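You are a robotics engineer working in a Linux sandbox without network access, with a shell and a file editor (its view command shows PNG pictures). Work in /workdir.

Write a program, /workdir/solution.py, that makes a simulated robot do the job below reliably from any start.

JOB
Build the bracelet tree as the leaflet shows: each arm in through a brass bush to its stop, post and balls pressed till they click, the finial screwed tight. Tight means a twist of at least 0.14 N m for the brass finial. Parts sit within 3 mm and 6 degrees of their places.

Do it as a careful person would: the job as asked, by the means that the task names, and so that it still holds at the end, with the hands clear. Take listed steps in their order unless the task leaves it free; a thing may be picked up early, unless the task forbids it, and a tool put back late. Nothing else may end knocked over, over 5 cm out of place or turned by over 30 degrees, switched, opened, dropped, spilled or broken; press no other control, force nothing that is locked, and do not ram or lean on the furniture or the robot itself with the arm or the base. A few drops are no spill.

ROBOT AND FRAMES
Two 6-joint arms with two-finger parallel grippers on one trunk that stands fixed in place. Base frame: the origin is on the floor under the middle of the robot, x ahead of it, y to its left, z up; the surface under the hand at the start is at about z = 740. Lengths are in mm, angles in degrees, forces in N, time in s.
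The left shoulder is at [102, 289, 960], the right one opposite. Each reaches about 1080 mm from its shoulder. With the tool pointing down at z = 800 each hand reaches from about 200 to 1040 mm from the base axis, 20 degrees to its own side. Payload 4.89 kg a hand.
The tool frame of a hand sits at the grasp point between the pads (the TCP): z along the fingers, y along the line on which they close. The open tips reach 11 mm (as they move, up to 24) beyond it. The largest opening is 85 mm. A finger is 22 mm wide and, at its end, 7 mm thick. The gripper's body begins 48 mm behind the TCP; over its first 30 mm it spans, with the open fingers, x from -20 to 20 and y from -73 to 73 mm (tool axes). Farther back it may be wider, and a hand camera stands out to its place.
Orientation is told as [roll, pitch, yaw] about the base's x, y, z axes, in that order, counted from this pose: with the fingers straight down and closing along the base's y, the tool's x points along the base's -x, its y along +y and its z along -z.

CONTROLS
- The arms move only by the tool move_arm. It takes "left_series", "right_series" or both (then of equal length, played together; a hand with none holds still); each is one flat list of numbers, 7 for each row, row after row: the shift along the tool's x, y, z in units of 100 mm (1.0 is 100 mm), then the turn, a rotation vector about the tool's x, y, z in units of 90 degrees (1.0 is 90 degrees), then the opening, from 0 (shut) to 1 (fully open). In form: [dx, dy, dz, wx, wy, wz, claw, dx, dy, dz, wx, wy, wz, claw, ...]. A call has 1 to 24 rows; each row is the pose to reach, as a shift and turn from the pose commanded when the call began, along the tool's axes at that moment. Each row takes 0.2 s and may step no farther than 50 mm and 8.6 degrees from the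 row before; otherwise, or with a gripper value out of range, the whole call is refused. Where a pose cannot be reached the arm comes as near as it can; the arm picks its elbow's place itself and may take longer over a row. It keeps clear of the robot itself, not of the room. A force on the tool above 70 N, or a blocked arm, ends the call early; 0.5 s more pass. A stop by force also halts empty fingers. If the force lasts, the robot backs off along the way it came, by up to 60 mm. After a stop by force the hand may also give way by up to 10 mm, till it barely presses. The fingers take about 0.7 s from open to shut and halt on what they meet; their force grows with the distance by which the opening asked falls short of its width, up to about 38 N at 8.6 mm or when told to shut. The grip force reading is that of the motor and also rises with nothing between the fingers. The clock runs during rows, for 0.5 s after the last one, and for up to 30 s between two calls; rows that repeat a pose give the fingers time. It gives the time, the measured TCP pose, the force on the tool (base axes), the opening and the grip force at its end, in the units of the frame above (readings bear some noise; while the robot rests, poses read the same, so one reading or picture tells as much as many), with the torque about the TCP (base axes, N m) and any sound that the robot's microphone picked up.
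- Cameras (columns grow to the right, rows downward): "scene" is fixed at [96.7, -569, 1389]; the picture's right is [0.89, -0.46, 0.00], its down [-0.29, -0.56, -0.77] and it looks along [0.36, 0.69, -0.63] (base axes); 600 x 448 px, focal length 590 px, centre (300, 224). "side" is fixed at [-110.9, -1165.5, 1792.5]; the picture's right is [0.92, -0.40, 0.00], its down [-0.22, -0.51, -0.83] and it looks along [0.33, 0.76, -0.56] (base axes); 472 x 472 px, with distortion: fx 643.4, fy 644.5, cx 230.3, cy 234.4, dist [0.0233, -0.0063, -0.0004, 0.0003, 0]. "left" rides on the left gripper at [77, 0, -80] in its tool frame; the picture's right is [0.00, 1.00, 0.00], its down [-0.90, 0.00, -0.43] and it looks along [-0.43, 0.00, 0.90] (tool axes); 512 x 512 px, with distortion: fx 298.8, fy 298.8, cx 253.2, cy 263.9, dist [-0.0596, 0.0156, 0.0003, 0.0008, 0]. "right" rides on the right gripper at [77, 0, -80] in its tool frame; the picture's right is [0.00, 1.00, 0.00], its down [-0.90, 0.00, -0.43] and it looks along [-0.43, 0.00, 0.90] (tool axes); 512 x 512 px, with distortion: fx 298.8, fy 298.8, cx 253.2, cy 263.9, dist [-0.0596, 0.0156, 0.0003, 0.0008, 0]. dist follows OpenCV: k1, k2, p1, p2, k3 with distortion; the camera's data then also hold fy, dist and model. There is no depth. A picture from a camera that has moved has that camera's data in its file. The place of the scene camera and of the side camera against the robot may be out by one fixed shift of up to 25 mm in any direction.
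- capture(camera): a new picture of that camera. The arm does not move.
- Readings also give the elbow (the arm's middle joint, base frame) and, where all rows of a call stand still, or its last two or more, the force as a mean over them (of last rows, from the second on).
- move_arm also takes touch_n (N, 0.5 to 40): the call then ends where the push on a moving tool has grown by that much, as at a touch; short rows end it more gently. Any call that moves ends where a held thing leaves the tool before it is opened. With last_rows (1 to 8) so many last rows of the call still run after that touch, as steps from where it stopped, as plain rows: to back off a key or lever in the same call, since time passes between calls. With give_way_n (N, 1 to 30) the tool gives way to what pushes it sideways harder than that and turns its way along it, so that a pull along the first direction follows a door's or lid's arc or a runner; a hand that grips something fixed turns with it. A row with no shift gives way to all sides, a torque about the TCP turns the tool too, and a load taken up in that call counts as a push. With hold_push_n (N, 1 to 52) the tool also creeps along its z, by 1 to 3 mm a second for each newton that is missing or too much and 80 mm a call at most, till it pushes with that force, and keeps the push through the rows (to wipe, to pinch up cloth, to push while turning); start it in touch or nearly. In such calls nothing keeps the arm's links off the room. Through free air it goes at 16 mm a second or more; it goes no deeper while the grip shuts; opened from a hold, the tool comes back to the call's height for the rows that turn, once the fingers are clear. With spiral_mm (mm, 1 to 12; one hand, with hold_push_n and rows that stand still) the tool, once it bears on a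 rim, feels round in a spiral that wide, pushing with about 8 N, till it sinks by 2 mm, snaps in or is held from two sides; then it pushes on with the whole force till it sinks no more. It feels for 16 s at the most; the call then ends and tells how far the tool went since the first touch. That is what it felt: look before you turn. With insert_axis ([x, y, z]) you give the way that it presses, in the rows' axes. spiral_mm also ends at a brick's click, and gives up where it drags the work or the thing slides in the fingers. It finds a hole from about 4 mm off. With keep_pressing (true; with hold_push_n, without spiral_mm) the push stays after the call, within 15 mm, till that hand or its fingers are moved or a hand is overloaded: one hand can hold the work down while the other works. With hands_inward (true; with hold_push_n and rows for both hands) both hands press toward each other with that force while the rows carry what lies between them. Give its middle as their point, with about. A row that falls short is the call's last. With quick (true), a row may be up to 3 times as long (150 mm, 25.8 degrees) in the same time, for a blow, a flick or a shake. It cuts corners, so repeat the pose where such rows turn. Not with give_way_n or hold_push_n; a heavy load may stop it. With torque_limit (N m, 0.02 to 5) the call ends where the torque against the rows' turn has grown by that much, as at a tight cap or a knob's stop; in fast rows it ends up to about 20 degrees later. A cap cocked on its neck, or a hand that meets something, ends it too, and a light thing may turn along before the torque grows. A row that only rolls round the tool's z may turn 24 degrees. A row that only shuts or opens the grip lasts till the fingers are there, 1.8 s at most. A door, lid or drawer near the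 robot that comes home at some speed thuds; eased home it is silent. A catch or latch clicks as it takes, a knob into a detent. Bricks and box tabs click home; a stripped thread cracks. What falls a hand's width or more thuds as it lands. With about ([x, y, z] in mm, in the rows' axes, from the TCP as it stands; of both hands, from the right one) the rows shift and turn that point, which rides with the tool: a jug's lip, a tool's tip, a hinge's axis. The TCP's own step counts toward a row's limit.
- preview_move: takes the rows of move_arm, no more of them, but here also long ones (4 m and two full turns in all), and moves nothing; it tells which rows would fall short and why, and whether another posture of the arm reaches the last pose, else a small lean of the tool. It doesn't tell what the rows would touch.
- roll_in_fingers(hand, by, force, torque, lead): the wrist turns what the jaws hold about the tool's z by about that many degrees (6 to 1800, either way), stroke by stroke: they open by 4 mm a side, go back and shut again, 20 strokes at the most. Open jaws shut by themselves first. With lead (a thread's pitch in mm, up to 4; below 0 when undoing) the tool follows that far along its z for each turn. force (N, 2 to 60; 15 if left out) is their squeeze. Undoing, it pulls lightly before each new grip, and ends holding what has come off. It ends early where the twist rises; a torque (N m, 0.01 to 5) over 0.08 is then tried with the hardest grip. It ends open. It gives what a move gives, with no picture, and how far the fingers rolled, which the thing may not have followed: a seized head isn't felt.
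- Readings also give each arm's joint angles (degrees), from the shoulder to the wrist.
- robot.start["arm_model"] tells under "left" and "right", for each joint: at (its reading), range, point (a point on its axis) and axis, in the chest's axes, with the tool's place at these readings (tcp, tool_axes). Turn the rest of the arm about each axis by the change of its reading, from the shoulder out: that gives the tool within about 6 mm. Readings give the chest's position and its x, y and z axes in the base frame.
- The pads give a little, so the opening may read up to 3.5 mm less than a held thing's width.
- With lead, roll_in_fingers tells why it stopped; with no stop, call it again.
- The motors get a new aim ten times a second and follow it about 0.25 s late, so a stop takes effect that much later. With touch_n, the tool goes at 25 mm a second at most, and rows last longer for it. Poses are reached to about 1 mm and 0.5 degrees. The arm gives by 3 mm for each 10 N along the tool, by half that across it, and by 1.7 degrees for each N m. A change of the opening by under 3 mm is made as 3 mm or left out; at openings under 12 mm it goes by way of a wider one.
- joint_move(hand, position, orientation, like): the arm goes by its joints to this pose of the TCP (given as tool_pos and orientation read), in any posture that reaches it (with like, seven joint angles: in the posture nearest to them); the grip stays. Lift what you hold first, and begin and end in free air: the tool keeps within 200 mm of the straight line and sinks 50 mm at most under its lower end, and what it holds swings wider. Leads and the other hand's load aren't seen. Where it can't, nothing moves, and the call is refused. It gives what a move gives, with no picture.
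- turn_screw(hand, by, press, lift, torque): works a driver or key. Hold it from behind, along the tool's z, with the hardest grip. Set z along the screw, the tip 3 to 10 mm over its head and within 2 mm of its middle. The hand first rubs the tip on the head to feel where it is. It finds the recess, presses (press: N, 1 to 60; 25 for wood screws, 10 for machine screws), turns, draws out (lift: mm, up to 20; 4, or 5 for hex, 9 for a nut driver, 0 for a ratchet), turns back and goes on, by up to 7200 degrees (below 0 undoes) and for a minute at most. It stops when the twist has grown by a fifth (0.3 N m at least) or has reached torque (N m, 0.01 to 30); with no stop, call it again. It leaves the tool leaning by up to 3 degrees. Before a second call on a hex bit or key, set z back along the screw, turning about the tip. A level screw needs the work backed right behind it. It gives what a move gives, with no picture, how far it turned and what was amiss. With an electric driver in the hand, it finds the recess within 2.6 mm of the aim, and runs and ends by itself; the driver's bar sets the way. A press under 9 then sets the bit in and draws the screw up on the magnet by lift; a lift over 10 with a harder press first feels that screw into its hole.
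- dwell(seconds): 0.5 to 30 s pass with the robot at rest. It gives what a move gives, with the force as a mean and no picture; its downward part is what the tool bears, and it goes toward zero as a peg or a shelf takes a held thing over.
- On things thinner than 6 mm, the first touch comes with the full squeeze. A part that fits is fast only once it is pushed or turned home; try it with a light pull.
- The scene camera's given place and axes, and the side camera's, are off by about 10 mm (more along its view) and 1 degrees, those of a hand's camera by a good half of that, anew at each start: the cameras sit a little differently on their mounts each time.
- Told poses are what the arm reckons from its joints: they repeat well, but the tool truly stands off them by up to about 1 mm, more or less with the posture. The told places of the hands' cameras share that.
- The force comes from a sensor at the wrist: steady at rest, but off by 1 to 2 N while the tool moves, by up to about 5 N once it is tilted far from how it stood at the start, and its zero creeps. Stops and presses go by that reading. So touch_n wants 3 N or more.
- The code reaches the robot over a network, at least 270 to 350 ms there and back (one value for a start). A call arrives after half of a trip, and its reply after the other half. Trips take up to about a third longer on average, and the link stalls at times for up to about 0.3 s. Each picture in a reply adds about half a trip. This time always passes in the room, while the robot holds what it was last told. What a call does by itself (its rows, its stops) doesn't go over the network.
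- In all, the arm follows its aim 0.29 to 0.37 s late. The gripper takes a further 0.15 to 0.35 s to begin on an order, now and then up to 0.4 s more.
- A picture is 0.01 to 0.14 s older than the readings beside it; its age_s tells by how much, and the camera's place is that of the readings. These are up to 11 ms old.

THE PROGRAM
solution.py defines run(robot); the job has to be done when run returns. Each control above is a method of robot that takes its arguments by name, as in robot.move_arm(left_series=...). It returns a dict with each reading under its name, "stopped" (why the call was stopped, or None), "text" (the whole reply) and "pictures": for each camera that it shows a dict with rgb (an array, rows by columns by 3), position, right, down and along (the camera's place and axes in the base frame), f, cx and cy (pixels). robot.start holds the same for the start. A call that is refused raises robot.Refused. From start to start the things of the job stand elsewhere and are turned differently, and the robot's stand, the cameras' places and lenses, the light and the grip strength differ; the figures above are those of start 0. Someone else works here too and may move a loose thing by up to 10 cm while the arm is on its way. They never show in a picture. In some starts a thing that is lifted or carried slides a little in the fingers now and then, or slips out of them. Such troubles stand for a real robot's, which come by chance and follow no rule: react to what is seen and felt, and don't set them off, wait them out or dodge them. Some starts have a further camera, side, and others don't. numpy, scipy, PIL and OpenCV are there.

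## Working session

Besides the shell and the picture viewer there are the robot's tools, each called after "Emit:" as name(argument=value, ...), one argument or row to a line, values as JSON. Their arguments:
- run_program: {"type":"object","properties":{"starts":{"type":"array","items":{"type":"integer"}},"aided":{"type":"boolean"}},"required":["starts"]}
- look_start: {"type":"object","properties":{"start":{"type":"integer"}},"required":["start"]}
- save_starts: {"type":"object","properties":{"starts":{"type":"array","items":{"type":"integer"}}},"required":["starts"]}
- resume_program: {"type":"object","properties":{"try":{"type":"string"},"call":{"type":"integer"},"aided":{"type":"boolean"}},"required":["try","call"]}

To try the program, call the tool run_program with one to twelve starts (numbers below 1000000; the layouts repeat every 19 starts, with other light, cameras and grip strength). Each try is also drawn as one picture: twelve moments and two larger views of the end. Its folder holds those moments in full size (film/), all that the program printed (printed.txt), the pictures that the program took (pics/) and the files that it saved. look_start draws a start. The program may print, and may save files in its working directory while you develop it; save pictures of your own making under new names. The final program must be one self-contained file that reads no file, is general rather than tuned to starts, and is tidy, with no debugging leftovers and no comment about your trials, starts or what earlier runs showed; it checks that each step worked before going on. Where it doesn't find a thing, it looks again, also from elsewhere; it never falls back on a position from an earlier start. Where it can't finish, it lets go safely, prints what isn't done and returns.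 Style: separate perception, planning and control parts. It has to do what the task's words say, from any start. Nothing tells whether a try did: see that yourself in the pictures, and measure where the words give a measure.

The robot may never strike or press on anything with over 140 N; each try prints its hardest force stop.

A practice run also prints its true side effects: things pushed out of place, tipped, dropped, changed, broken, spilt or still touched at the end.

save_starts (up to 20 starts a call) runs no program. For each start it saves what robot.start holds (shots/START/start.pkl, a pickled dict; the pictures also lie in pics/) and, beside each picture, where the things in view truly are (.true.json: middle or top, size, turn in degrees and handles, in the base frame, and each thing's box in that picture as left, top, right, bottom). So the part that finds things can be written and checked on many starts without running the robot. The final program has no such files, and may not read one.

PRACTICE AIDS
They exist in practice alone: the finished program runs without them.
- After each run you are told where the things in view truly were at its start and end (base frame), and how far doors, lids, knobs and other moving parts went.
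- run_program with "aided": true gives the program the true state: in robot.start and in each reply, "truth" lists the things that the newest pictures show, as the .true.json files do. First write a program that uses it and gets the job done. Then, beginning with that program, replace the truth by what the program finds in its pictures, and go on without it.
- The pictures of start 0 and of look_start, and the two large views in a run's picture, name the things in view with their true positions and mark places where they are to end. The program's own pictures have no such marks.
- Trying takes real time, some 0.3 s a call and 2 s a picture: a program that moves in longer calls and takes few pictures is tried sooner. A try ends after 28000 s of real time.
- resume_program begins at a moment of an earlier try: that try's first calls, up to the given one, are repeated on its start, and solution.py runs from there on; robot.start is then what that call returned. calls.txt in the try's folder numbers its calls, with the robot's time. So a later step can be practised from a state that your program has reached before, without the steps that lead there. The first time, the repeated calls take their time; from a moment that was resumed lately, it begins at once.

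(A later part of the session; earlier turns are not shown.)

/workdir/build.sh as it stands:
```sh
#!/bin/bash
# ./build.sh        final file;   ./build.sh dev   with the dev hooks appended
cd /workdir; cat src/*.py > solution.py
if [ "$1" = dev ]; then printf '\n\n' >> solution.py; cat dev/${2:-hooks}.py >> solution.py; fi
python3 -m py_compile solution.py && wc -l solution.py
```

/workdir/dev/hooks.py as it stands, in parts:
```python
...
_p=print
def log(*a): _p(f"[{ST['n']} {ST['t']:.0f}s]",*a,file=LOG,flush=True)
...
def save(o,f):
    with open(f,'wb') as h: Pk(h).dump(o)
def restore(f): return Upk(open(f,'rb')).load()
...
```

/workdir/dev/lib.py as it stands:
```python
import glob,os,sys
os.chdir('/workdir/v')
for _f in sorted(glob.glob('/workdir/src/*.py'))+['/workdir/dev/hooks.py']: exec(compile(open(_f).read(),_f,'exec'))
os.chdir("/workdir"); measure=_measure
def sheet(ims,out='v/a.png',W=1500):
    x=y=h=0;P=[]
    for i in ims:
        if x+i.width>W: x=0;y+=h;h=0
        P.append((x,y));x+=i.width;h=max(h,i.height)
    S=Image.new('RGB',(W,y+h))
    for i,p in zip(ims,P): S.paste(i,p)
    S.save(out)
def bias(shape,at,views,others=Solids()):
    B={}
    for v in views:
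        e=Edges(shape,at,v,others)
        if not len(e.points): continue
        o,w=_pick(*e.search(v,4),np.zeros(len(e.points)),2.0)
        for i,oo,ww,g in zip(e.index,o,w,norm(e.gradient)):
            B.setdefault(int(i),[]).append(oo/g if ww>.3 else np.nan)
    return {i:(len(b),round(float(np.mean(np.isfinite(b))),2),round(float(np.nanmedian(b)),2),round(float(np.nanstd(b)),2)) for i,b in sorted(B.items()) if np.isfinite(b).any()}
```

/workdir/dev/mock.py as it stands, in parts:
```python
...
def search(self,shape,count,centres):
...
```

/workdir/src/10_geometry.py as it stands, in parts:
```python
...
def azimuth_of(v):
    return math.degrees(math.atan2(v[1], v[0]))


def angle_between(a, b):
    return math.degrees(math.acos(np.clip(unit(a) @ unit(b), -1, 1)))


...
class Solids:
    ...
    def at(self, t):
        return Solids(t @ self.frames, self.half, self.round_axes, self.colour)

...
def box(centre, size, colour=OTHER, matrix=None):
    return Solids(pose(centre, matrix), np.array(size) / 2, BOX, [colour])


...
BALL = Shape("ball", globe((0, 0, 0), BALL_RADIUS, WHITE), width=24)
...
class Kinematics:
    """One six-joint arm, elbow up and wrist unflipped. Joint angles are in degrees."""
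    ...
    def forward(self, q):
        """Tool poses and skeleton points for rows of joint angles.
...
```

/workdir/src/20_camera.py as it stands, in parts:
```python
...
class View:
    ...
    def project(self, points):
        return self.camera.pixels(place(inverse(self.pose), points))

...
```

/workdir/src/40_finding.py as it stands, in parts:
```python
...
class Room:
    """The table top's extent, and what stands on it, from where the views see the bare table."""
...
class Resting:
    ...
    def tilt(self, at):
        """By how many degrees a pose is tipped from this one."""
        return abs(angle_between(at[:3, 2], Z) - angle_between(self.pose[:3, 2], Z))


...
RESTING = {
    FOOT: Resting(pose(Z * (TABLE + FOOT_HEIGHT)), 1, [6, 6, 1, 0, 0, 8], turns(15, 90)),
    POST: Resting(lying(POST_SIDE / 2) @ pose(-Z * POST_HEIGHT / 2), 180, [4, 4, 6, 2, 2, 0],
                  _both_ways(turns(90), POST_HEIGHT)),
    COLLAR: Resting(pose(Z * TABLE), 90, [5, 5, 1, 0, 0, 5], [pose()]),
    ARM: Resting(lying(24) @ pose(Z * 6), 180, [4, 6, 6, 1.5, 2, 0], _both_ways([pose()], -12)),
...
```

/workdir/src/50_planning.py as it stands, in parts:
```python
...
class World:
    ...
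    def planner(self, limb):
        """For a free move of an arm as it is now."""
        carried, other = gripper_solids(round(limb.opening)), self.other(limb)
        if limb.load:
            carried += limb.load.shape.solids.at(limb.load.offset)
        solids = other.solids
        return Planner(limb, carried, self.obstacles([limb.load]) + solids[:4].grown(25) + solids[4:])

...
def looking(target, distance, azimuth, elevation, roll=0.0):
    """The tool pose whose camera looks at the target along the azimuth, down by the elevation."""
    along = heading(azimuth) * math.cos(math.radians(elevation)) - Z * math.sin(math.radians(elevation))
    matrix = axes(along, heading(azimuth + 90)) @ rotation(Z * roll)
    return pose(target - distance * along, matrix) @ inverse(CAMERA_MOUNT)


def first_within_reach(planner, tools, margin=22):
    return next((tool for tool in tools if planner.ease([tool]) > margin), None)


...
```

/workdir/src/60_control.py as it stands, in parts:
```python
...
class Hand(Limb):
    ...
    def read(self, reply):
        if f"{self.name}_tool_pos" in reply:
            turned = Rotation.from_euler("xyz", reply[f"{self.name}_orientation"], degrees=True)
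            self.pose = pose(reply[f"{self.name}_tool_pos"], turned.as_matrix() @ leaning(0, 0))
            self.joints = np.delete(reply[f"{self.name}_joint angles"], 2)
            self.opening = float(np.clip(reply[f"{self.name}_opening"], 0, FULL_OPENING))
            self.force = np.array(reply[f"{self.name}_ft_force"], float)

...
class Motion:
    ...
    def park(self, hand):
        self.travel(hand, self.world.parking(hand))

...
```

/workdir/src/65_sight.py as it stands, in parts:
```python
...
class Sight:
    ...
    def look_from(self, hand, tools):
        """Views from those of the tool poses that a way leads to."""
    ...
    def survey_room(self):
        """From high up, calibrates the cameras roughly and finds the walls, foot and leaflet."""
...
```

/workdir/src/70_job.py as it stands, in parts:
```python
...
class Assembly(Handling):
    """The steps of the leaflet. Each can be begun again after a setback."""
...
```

```bash
cd /workdir; cat > /tmp/t.py <<'EOF'
exec(open('/workdir/dev/lib.py').read())
import re
L=open('runs/026_start19/log.txt').read().split('\n'); K=Kinematics((60,-420,960)); KL=Kinematics((60,420,960))
for n in (1111,1167,1224,1275,1327,1385,1446):
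    S,V,F,_=restore(glob.glob(f'runs/026_start19/fit_{n}_*')[0]); at=S[0].pose
    t=[l for l in L if l.startswith(f'[{n} ') and 'FIT' in l][0].split('yaw')[1]
    _p(n,'est tilt %.0f az %.0f'%(RESTING[BALL].tilt(at),azimuth_of(at[:3,2])),'true yaw',t,at[:3,3])
    for l in L:
        m=re.match(r'\[(\d+) ',l)
        if m and n<int(m[1])<n+26 and 'touch_n' in l:
            q=np.array(re.search(r'q\[(.*?)\]',l)[1].split(),float); T=(KL if 'left' in l else K).forward(q)[0][0]
            _p('     ',m[1],'left' if 'left' in l else 'right','lean %.0f az %.0f camera %s'%(angle_between(T[:3,2],-Z),azimuth_of(T[:3,2]),'up' if T[2,0]>0 else 'down'),l.split('}')[1][:52],l.split('q[')[1].split(']')[1][:50])
EOF
python3 /tmp/t.py; grep -B14 "met the pin" runs/026_start34/log.txt | cut -c1-170;  grep -B3 "slid back" runs/026_start{24,34}/log.txt -h | cut -c1-170
```

```text
1111 est tilt 132 az 132 true yaw  33.0 tilt 120 [538.45 -18.85 750.92]
      1113 right lean 35 az 132 camera up  [544.3 -25.7 767.6] F[ 1.2 -0.1  0.9] o42.0 q[ 15.     
      1126 right lean 6 az 2 camera down  [ 551.3 -104.7  770.2] F[0.5 0.1 1.2] o23.2 q[ 20.     
1167 est tilt 156 az -12 true yaw  36.0 tilt 152 [ 579.72 -115.86  751.22]
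      1169 right lean 15 az -11 camera down  [ 576.6 -115.8  767. ] F[1.  0.1 1.1] o42.0 q[ 21.     
      1181 right lean 51 az -45 camera up  [544.9 -95.9 765.3] F[ 1.5 -0.6  1.2] o23.6 q[ 39.     
1224 est tilt 150 az -126 true yaw  135.0 tilt 152 [ 559.04 -126.79  751.13]
      1226 right lean 14 az -125 camera up  [ 561.7 -124.   767.1] F[ 0.7 -0.1  1.1] o42.4 q[ 2    
      1236 right lean 45 az 1 camera down  [ 543.  -104.7  766.1] F[0.2 0.2 0.2] o23.6 q[ 28.     
1275 est tilt 126 az -150 true yaw  59.0 tilt 120 [ 561.36 -114.55  750.92]
      1277 right lean 5 az -150 camera up  [ 562.9 -113.5  766.1] F[ 1.  -0.5  0.2] o41.6 q[ 1    
      1288 right lean 32 az -0 camera down  [ 547.1 -104.7  767.2] F[ 0.3 -0.2  1. ] o23.2 q[ 2    
1327 est tilt 150 az 180 true yaw  17.0 tilt 152 [ 567.94 -104.29  751.22]
      1329 right lean 16 az -178 camera up  [ 572.4 -104.1  766.9] F[ 1.2 -0.6  1.3] o42.4 q[ 1    
      1342 right lean 45 az 1 camera down  [ 542.3 -105.3  766.3] F[ 0.6 -0.3  1. ] o23.2 q[ 2    
1385 est tilt 150 az -78 true yaw  67.0 tilt 152 [ 572.18 -108.49  751.16]
      1387 right lean 5 az -81 camera down  [ 571.7 -107.6  767. ] F[ 0.8 -0.7  0.9] o41.6 q[ 2    
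      1397 right lean 56 az -180 camera up  [ 523.7 -105.4  763.6] F[ 1.8 -0.5  1.2] o22.8 q[15    
1446 est tilt 126 az 30 true yaw  113.0 tilt 120 [504.3  -95.56 751.04]
      1448 left lean 44 az 30 camera down  [ 495.4 -100.6  765.2] F[-0.1 -0.5 -3.3] o41.2 q[ 5    
      1460 left lean 55 az 90 camera up  [464.9  12.3 763.9] F[ 0.9 -0.6 -3.3] o23.2 q[ 46.     
[821 1523s]     mv {'left_series': 3} [322.4 122.5 887.7] F[ 2.   0.1 -2.6] o22.0 q[ -5.  -9. 155. 140.  40. -98.]   
[823 1528s]     mv {'right_series': 20} [ 317.7 -109.3  889. ] F[ 2.7  0.  -0.4] o23.5 q[  1.  -8. 154. 148.  45. -88.]   
[825 1531s]     mv {'right_series': 4} [ 409.9 -109.8  938.9] F[ 2.7  0.5 -0.4] o23.5 q[  1.  -4. 139. 136.  45. -88.]   
[828 1534s]     mv {'right_series': 8} [ 229.5 -107.7  939.2] F[ 2.9  0.7 -0.1] o23.5 q[  3. -40. 157. 120.  45. -86.]   
[829 1534s] FIT 0829_029 arm s0.80 n83 moved [-0.54  1.73  1.61] turn [-0.23  0.32  0.  ] err [ 0.02 -0.04  0.13] yaw 180.0 tilt 90
[831 1538s]     mv {'right_series': 8} [319.2 -98.9 891.7] F[ 2.6  0.4 -0.2] o23.5 q[  4.  -7. 153. 151.  45. -84.]   
[832 1538s] FIT 0832_030 ball s0.96 n26 moved [ 0.68 -1.01 -0.34] turn [-0. -0.  0.] err [0.08 0.45 0.81] yaw -1.0 tilt 90
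[833 1540s]     mv {'right_series': 3} [318.7 -78.6 892.6] F[ 2.1  0.1 -0.1] o23.2 q[  8.  -4. 152. 158.  46. -78.]   
[834 1541s]     mv {'right_series': 2} [318.8 -79.2 891.7] F[ 2.4  0.4 -0.6] o22.9 q[  8.  -4. 152. 157.  46. -78.]   
[835 1543s]     mv {'right_series': 3} [318.9 -79.3 891.9] F[ 2.3  0.4 -0.7] o22.9 q[  8.  -4. 152. 157.  46. -78.]   
[836 1544s]     mv {'right_series': 3} [319.2 -77.9 891.9] F[ 3.   0.6 -0.6] o22.9 q[  8.  -3. 152. 158.  46. -77.]   
[837 1546s]     mv {'right_series': 3} [318.6 -76.4 892.1] F[ 2.9  0.5 -1. ] o22.9 q[  9.  -3. 152. 158.  46. -77.]   
[838 1547s]     mv {'right_series': 3} [319.2 -74.9 892.2] F[ 3.3  0.  -0.6] o22.9 q[  9.  -3. 152. 159.  46. -76.]   
[839 1549s]     mv {'right_series': 3} [319.  -73.8 891.8] F[ 3.7 -2.6 -1.3] o22.9 q[  9.  -2. 152. 159.  47. -76.]   
[839 1549s] setback: the ball met the pin off its hole
[1312 2633s]     mv {'left_series': 3} [343.6 303.8 960. ] F[ 1.1 -0.3  0.8] o0.0 q[ -27.  -29.  139.   94.   66. -124.]   
[1313 2635s]     mv {'left_series': 3} [343.4 302.7 960. ] F[0.9 1.3 0.5] o0.0 q[ -27.  -29.  139.   94.   66. -123.]   
[1314 2637s]     mv {'left_series': 4} [345.9 338.5 959.9] F[ 1.9 -0.5  1.1] o0.0 q[ -33.  -28.  138.   92.   68. -130.]   
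[1314 2637s] setback: arms had slid back from their stops
--
[1337 2567s]     mv {'left_series': 3} [329.6 139.6 959.8] F[ 0.3  1.3 -0.5] o0.0 q[  7. -21. 139. 120.  62. -87.]   
[1338 2569s]     mv {'left_series': 3} [329.7 139.  959.8] F[ 0.5  3.5 -0.2] o0.0 q[  7. -20. 139. 120.  62. -87.]   
[1339 2570s]     mv {'left_series': 4} [332.9 175.9 959.6] F[ 0.7 -0.4 -0.8] o0.0 q[ -1. -24. 140. 113.  62. -96.]   
[1339 2570s] setback: arms had slid back from their stops
```

```bash
cd /workdir; ls runs/026_start34/film runs/026_start34/pics | head -20; ls shots | tr '\n' ' '; ls shots/1003/pics; python3 - <<'EOF'
from PIL import Image
import glob
f=sorted(glob.glob('/workdir/runs/026_start34/film/*'))
ims=[Image.open(f[0]),Image.open(f[4])]+[Image.open(g) for g in sorted(glob.glob('/workdir/shots/*/pics/*side.png'))[:4]]
print([i.size for i in ims])
S=Image.new('RGB',(1500,950)); x=y=0
for i in ims:
    i=i.resize((int(i.width*470/i.height),470))
    if x+i.width>1500: x=0;y+=475
    S.paste(i,(x,y)); x+=i.width
S.save('/workdir/v/a.png')
EOF
grep -A40 "STEP 16" runs/026_start24/log.txt runs/026_start34/log.txt -h | grep FIT | cut -c1-150
```

```text
runs/026_start34/film:
00_0s.png
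01_56s.png
02_143s.png
03_245s.png
04_390s.png
05_593s.png
06_907s.png
07_1115s.png
08_1379s.png
09_1695s.png
10_2350s.png
11_2626s.png

runs/026_start34/pics:
000_left.json
000_left.png
000_right.json
000_right.png
000_scene.json
0 1 10 1000 1001 1002 1003 1004 1005 1006 1007 1008 1009 1010 1011 1012 1013 1014 1015 1016 1017 1018 1019 1020 1021 1022 1023 1024 1025 1026 1027 1028 1029 1030 1031 1032 1033 1034 1035 1036 1037 1038 1039 11 12 13 14 15 16 17 18 2 3 4 5 6 7 8 9 000_left.json
000_left.png
000_left.true.json
000_right.json
000_right.png
000_right.true.json
000_scene.json
000_scene.png
000_scene.true.json
000_side.json
000_side.png
000_side.true.json
[(640, 400), (640, 400), (472, 472), (472, 472), (472, 472), (472, 472)]
[1256 2519s] FIT 1256_051 post s0.88 n447 moved [-0.24 -1.14  0.15] turn [-0.01 -0.06 -1.24] err [ 0.74 -0.53  0.15] yaw -105.0 tilt 0
[1256 2519s] FIT 1256_051 arm s0.62 n118 moved [-0.19 -0.87 -0.2 ] turn [-1.87  0.19 -0.  ] err [ 0.27 -0.68  0.78] yaw 165.0 tilt 90
[1256 2519s] FIT 1256_051 arm s0.66 n152 moved [-0.37 -0.67 -0.22] turn [-1.63  0.21  0.  ] err [ 0.06 -0.48  0.75] yaw 165.0 tilt 90
[1256 2519s] FIT 1256_051 arm s0.59 n170 moved [-0.38 -0.65 -0.23] turn [-1.61  0.07 -0.  ] err [ 0.05 -0.46  0.77] yaw 165.0 tilt 90
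[1266 2535s] FIT 1266_052 post s0.67 n251 moved [0.31 0.72 0.36] turn [-0.01  0.03 -1.04] err [1.03 0.14 0.36] yaw -105.0 tilt 0
[1266 2535s] FIT 1266_052 arm s0.91 n159 moved [-2.18  0.65 -0.49] turn [-0.46 -0.15 -0.  ] err [-0.06 -0.44  0.52] yaw -105.0 tilt 90
[1266 2535s] FIT 1266_052 arm s0.88 n155 moved [-5.22  1.49 -0.41] turn [-0.51  0.07  0.  ] err [-0.11 -0.59  0.58] yaw -105.0 tilt 90
[1274 2555s] FIT 1274_053 post s0.74 n47 moved [-0.39  0.9  -0.06] turn [-0.03 -0.01  0.71] err [ 0.71  1.05 -0.06] yaw -105.0 tilt 0
[1285 2467s] FIT 1285_056 post s0.90 n178 moved [-0.06  0.14  0.62] turn [ 0.06 -0.04 -0.14] err [ 0.74 -0.55  0.62] yaw -157.0 tilt 0
[1285 2467s] FIT 1285_056 arm s0.94 n130 moved [ 0.37  0.11 -0.71] turn [-0.32 -0.11 -0.  ] err [ 0.52 -1.39  0.3 ] yaw 113.0 tilt 90
[1285 2467s] FIT 1285_056 arm s0.96 n124 moved [ 0.12  0.31 -0.34] turn [-0.31 -0.1  -0.  ] err [ 0.27 -1.19  0.67] yaw 113.0 tilt 90
[1285 2467s] FIT 1285_056 arm s0.92 n110 moved [0.32 0.4  0.06] turn [-0.41 -0.12 -0.  ] err [ 0.47 -1.11  1.08] yaw 113.0 tilt 90
[1291 2478s] FIT 1291_057 post s0.80 n235 moved [0.04 0.2  0.54] turn [-0.05 -0.14 -0.42] err [ 0.85 -0.38  0.54] yaw -157.0 tilt 0
[1291 2478s] FIT 1291_057 arm s0.81 n161 moved [-1.29  2.9  -0.28] turn [-0.2   0.05  0.  ] err [ 0.22 -1.33  0.71] yaw -157.0 tilt 90
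[1291 2478s] FIT 1291_057 arm s0.81 n162 moved [-2.99  6.69 -0.18] turn [-0.27  0.03  0.  ] err [ 0.53 -0.54  0.82] yaw -157.0 tilt 90
[1299 2496s] FIT 1299_058 post s0.80 n45 moved [ 0.58  0.87 -0.05] turn [ 0.01 -0.    0.3 ] err [ 1.35  0.51 -0.05] yaw -157.0 tilt 0
```

View /workdir/v/a.png

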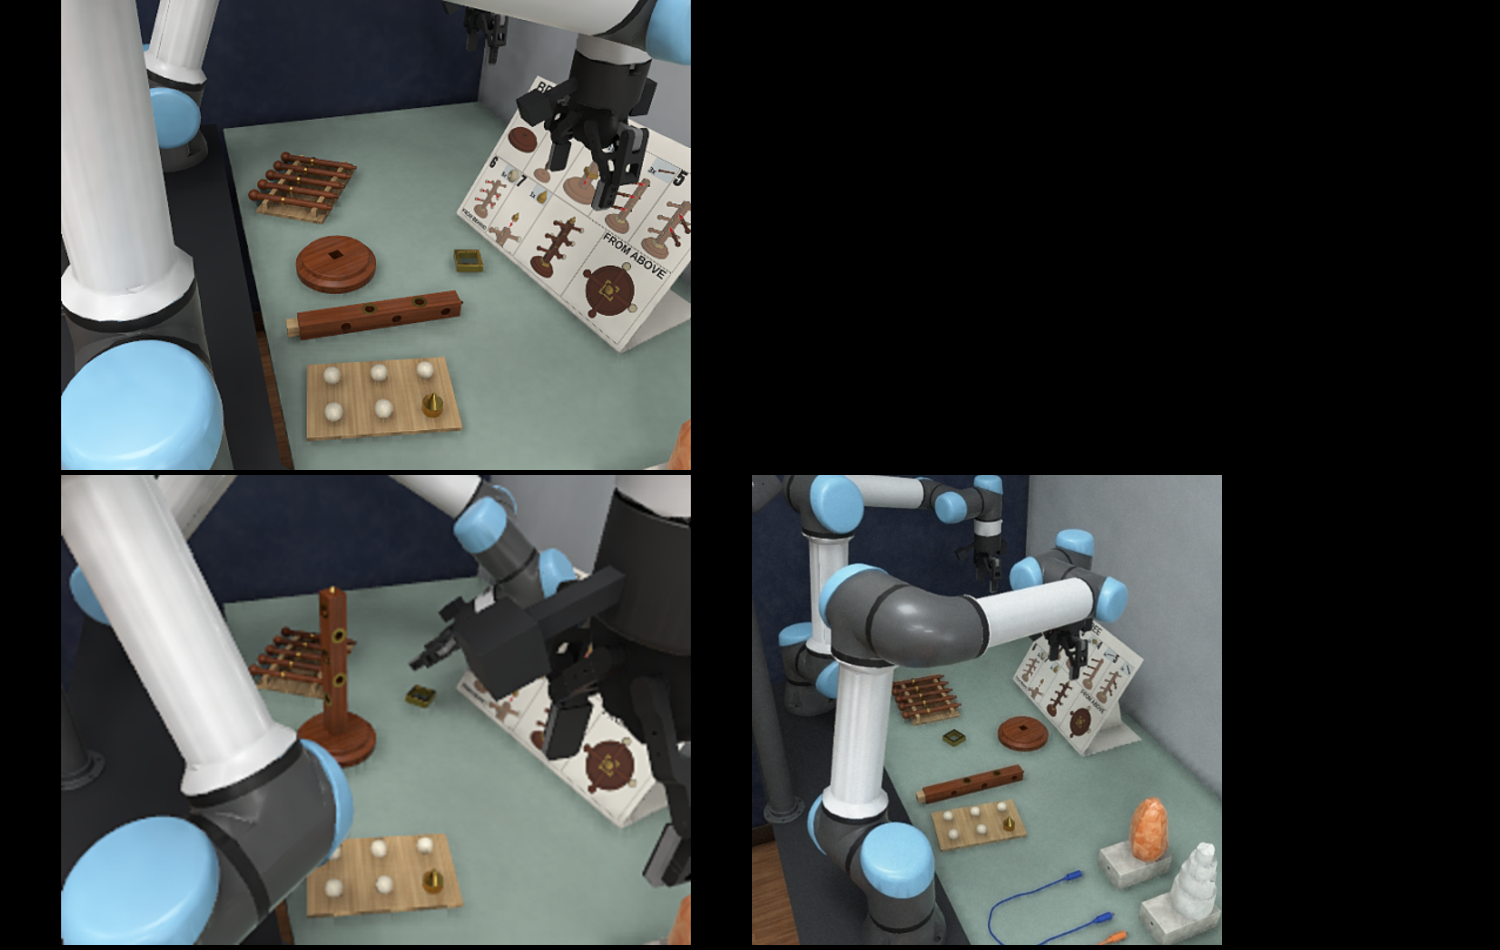

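```bash
cd /workdir; python3 - <<'EOF'
from PIL import Image
import glob
ims=[Image.open(sorted(glob.glob(f'/workdir/runs/{r}/film/*'))[k]) for r,k in (('026_start19',0),('026_start19',11),('026_start20',0),('026_start24',0))]
S=Image.new('RGB',(1280,800))
for k,i in enumerate(ims): S.paste(i,(640*(k%2),400*(k//2)))
S.save('/workdir/v/a.png')
EOF
cat > /tmp/t.py <<'EOF'
exec(open('/workdir/dev/lib.py').read())
import re
for f in sorted(glob.glob('runs/02[46]*/log.txt')):
    lo={}
    for l in open(f):
        m=re.search(r"mv \{'(left|right)_series': \d+[^']*\}.*?q\[(.*?)\]",l)
        if m:
            q=np.array(m[2].split(),float); e=Kinematics((60,420 if m[1]=='left' else -420,960)).forward(q)[1][0][2:4]
            lo.setdefault(m[1],[]).append(e[e[:,0].argmin()])
    _p(f,*[(k,np.array(sorted(v,key=lambda e:e[0])[0]).round()) for k,v in lo.items()])
EOF
python3 /tmp/t.py
```

```text
runs/024_start1/log.txt ('left', array([-138.,  392., 1335.])) ('right', array([-138., -392., 1335.]))
runs/024_start10/log.txt ('left', array([-146.,  416., 1332.])) ('right', array([-138., -392., 1335.]))
runs/024_start15/log.txt ('left', array([-137.,  389., 1335.])) ('right', array([-137., -389., 1335.]))
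runs/024_start5/log.txt ('left', array([-184.,  274., 1276.])) ('right', array([-137., -389., 1335.]))
runs/026_start19/log.txt ('left', array([-138.,  392., 1335.])) ('right', array([-191., -365., 1324.]))
runs/026_start20/log.txt ('left', array([-138.,  392., 1335.])) ('right', array([-137., -389., 1335.]))
runs/026_start24/log.txt ('left', array([-188.,  358., 1299.])) ('right', array([-137., -389., 1335.]))
runs/026_start34/log.txt ('left', array([-218.,  361., 1276.])) ('right', array([-254., -308., 1255.]))
```

View /workdir/v/a.png

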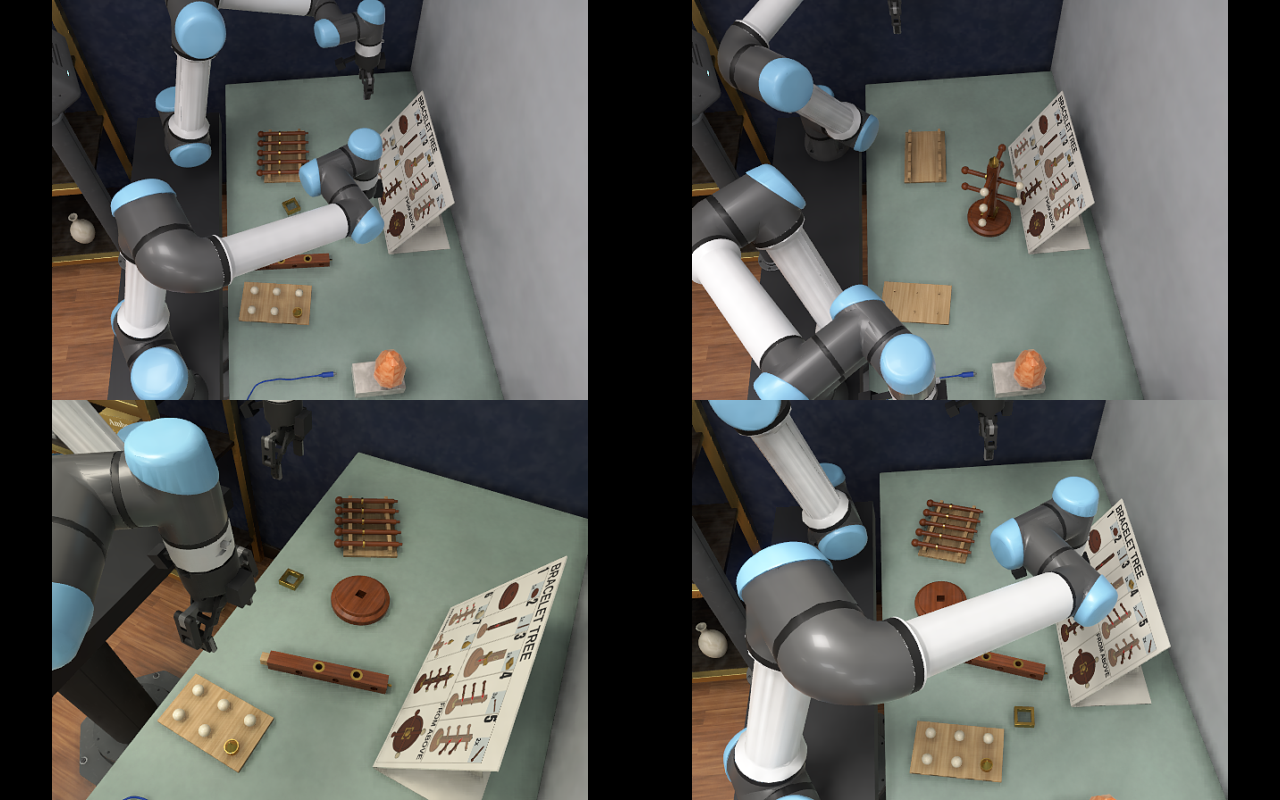

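```bash
cd /workdir; cat dev/hooks.py > dev/probe2.py; cat >> dev/probe2.py <<'EOF'

def run(robot):
    ST['robot']=robot; A=Assembly(robot); A.sight.survey_room(); W=A.world; room=Room(sum(A.sight.far_views,[]))
    near,left=room.low[0],room.high[1]; _p(near,left)
    W.furniture+=box((near-430-300,left-150,1000),(600,400,2000))
    L,R=A.hands; A.motion.park(R); pl=W.planner(L); V=[]
    for z,el0 in ((1100,20),(900,35),(1300,8)):
        t=np.array([near-465,left-250,z])
        for az in (150,180,200):
            T=first_within_reach(pl,(looking(t,d,az+s,el0+e,r) for e in (0,12,24) for s in (0,-10,10) for d in (600,700,800,500) for r in (0,45,-45,90,-90,135,-135,180)))
            if T is not None: V+=A.sight.look_from(L,[T])
    _p(len(V)); save((V,near,left),'shelf.pkl')
EOF
./build.sh dev probe2
```

```text
2775 solution.py
```

Emit:
run_program(
  starts=[1,0],
  aided=true,
)

```text
start 1: the program ran to its end; ended at 102 s after 72 calls; force stops 0; side effects: none; picture: runs/027_start1/film.png
truly, at the start (base frame, mm): weighted tree foot middle [636.0, 400.0, 755.0], turned 84.0 degrees; square collar middle [457.0, 380.0, 748.0], turned 179.0 degrees; cross arm middle [511.0, 714.0, 765.0], turned -64.0 degrees; cross arm middle [529.0, 676.0, 765.0], turned -64.0 degrees; cross arm middle [547.0, 638.0, 765.0], turned -64.0 degrees; cross arm middle [565.0, 601.0, 765.0], turned -64.0 degrees; cross arm middle [584.0, 562.0, 765.0], turned -64.0 degrees; tree post middle [650.0, 189.0, 755.0], turned -76.0 degrees; end ball middle [438.0, 31.0, 758.0], turned -92.0 degrees; end ball middle [436.0, -29.0, 758.0], turned -92.0 degrees; end ball middle [503.0, 29.0, 758.0], turned -92.0 degrees; end ball middle [501.0, -31.0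, 758.0], turned -92.0 degrees; end ball middle [568.0, 26.0, 758.0], turned -92.0 degrees; brass finial middle [566.0, -34.0, 765.0], turned -92.0 degrees; knob board middle [502.0, -1.0, 747.0], turned -92.0 degrees; arm rest board middle [553.0, 641.0, 752.0], turned -64.0 degrees
truly, at the end (base frame, mm): weighted tree foot middle [636.0, 400.0, 755.0], turned 84.0 degrees; square collar middle [457.0, 380.0, 748.0], turned 179.0 degrees; cross arm middle [511.0, 714.0, 765.0], turned -64.0 degrees; cross arm middle [529.0, 676.0, 765.0], turned -64.0 degrees; cross arm middle [547.0, 638.0, 765.0], turned -64.0 degrees; cross arm middle [565.0, 601.0, 765.0], turned -64.0 degrees; cross arm middle [584.0, 562.0, 765.0], turned -64.0 degrees; tree post middle [650.0, 189.0, 755.0], turned -76.0 degrees; end ball middle [438.0, 31.0, 758.0], turned -92.0 degrees; end ball middle [436.0, -29.0, 758.0], turned -92.0 degrees; end ball middle [503.0, 29.0, 758.0], turned -92.0 degrees; end ball middle [501.0, -31.0, 758.0], turned -92.0 degrees; end ball middle [568.0, 26.0, 758.0], turned -92.0 degrees; brass finial middle [566.0, -34.0, 765.0], turned -92.0 degrees
385.0 945.0
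6

start 0: the program ran to its end; ended at 123 s after 79 calls; force stops 0; side effects: none; picture: runs/027_start0/film.png
truly, at the start (base frame, mm): weighted tree foot middle [568.0, 107.0, 755.0], turned 10.0 degrees; square collar middle [387.0, 165.0, 748.0], turned -68.0 degrees; cross arm middle [381.0, 460.0, 765.0], turned -94.0 degrees; cross arm middle [378.0, 418.0, 765.0], turned -94.0 degrees; cross arm middle [375.0, 377.0, 765.0], turned -94.0 degrees; cross arm middle [372.0, 336.0, 765.0], turned -94.0 degrees; cross arm middle [369.0, 293.0, 765.0], turned -94.0 degrees; tree post middle [355.0, -37.0, 755.0], turned -93.0 degrees; end ball middle [259.0, -121.0, 758.0], turned -99.0 degrees; end ball middle [249.0, -180.0, 758.0], turned -99.0 degrees; end ball middle [323.0, -131.0, 758.0], turned -99.0 degrees; end ball middle [313.0, -191.0, 758.0], turned -99.0 degrees; end ball middle [387.0, -142.0, 758.0], turned -99.0 degrees; brass finial middle [377.0, -201.0, 765.0], turned -99.0 degrees; arm rest board middle [381.0, 377.0, 752.0], turned -94.0 degrees; leaflet middle [767.0, 174.0, 873.0], turned -90.0 degrees
truly, at the end (base frame, mm): weighted tree foot middle [568.0, 107.0, 755.0], turned 10.0 degrees; square collar middle [387.0, 165.0, 748.0], turned -68.0 degrees; cross arm middle [381.0, 460.0, 765.0], turned -94.0 degrees; cross arm middle [378.0, 418.0, 765.0], turned -94.0 degrees; cross arm middle [375.0, 377.0, 765.0], turned -94.0 degrees; cross arm middle [372.0, 336.0, 765.0], turned -94.0 degrees; cross arm middle [369.0, 293.0, 765.0], turned -94.0 degrees; tree post middle [355.0, -37.0, 755.0], turned -93.0 degrees; end ball middle [259.0, -121.0, 758.0], turned -99.0 degrees; end ball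 middle [249.0, -180.0, 758.0], turned -99.0 degrees; end ball middle [323.0, -131.0, 758.0], turned -99.0 degrees; end ball middle [313.0, -191.0, 758.0], turned -99.0 degrees; end ball middle [387.0, -142.0, 758.0], turned -99.0 degrees; brass finial middle [377.0, -201.0, 765.0], turned -99.0 degrees; orange plug middle [444.0, -546.0, 747.0], turned -90.0 degrees; blue plug middle [444.0, -498.0, 747.0], turned -90.0 degrees
185.0 745.0
5
```

```bash
cd /workdir; cat > /tmp/t.py <<'EOF'
exec(open('/workdir/dev/lib.py').read())
ims=[]
for r in ('027_start1','027_start0'):
    V,near,left=restore(f'runs/{r}/shelf.pkl')
    for v in V[:3] if r[-1]=='0' else V[::2]:
        im=Image.fromarray(np.clip(v.rgb*1.6,0,255).astype(np.uint8)); d=ImageDraw.Draw(im)
        for dx,col in ((-465,'red'),):
          for dy in (0,-300,-400):
            P=v.project(np.array([[near+dx,left+dy,z] for z in range(0,1900,50)],float))
            for p in P: d.ellipse([*(p-1),*(p+1)],fill=col)
        ims.append(im.rotate(180))
sheet(ims,W=1540)
EOF
python3 /tmp/t.py
```

```text
(no output)
```

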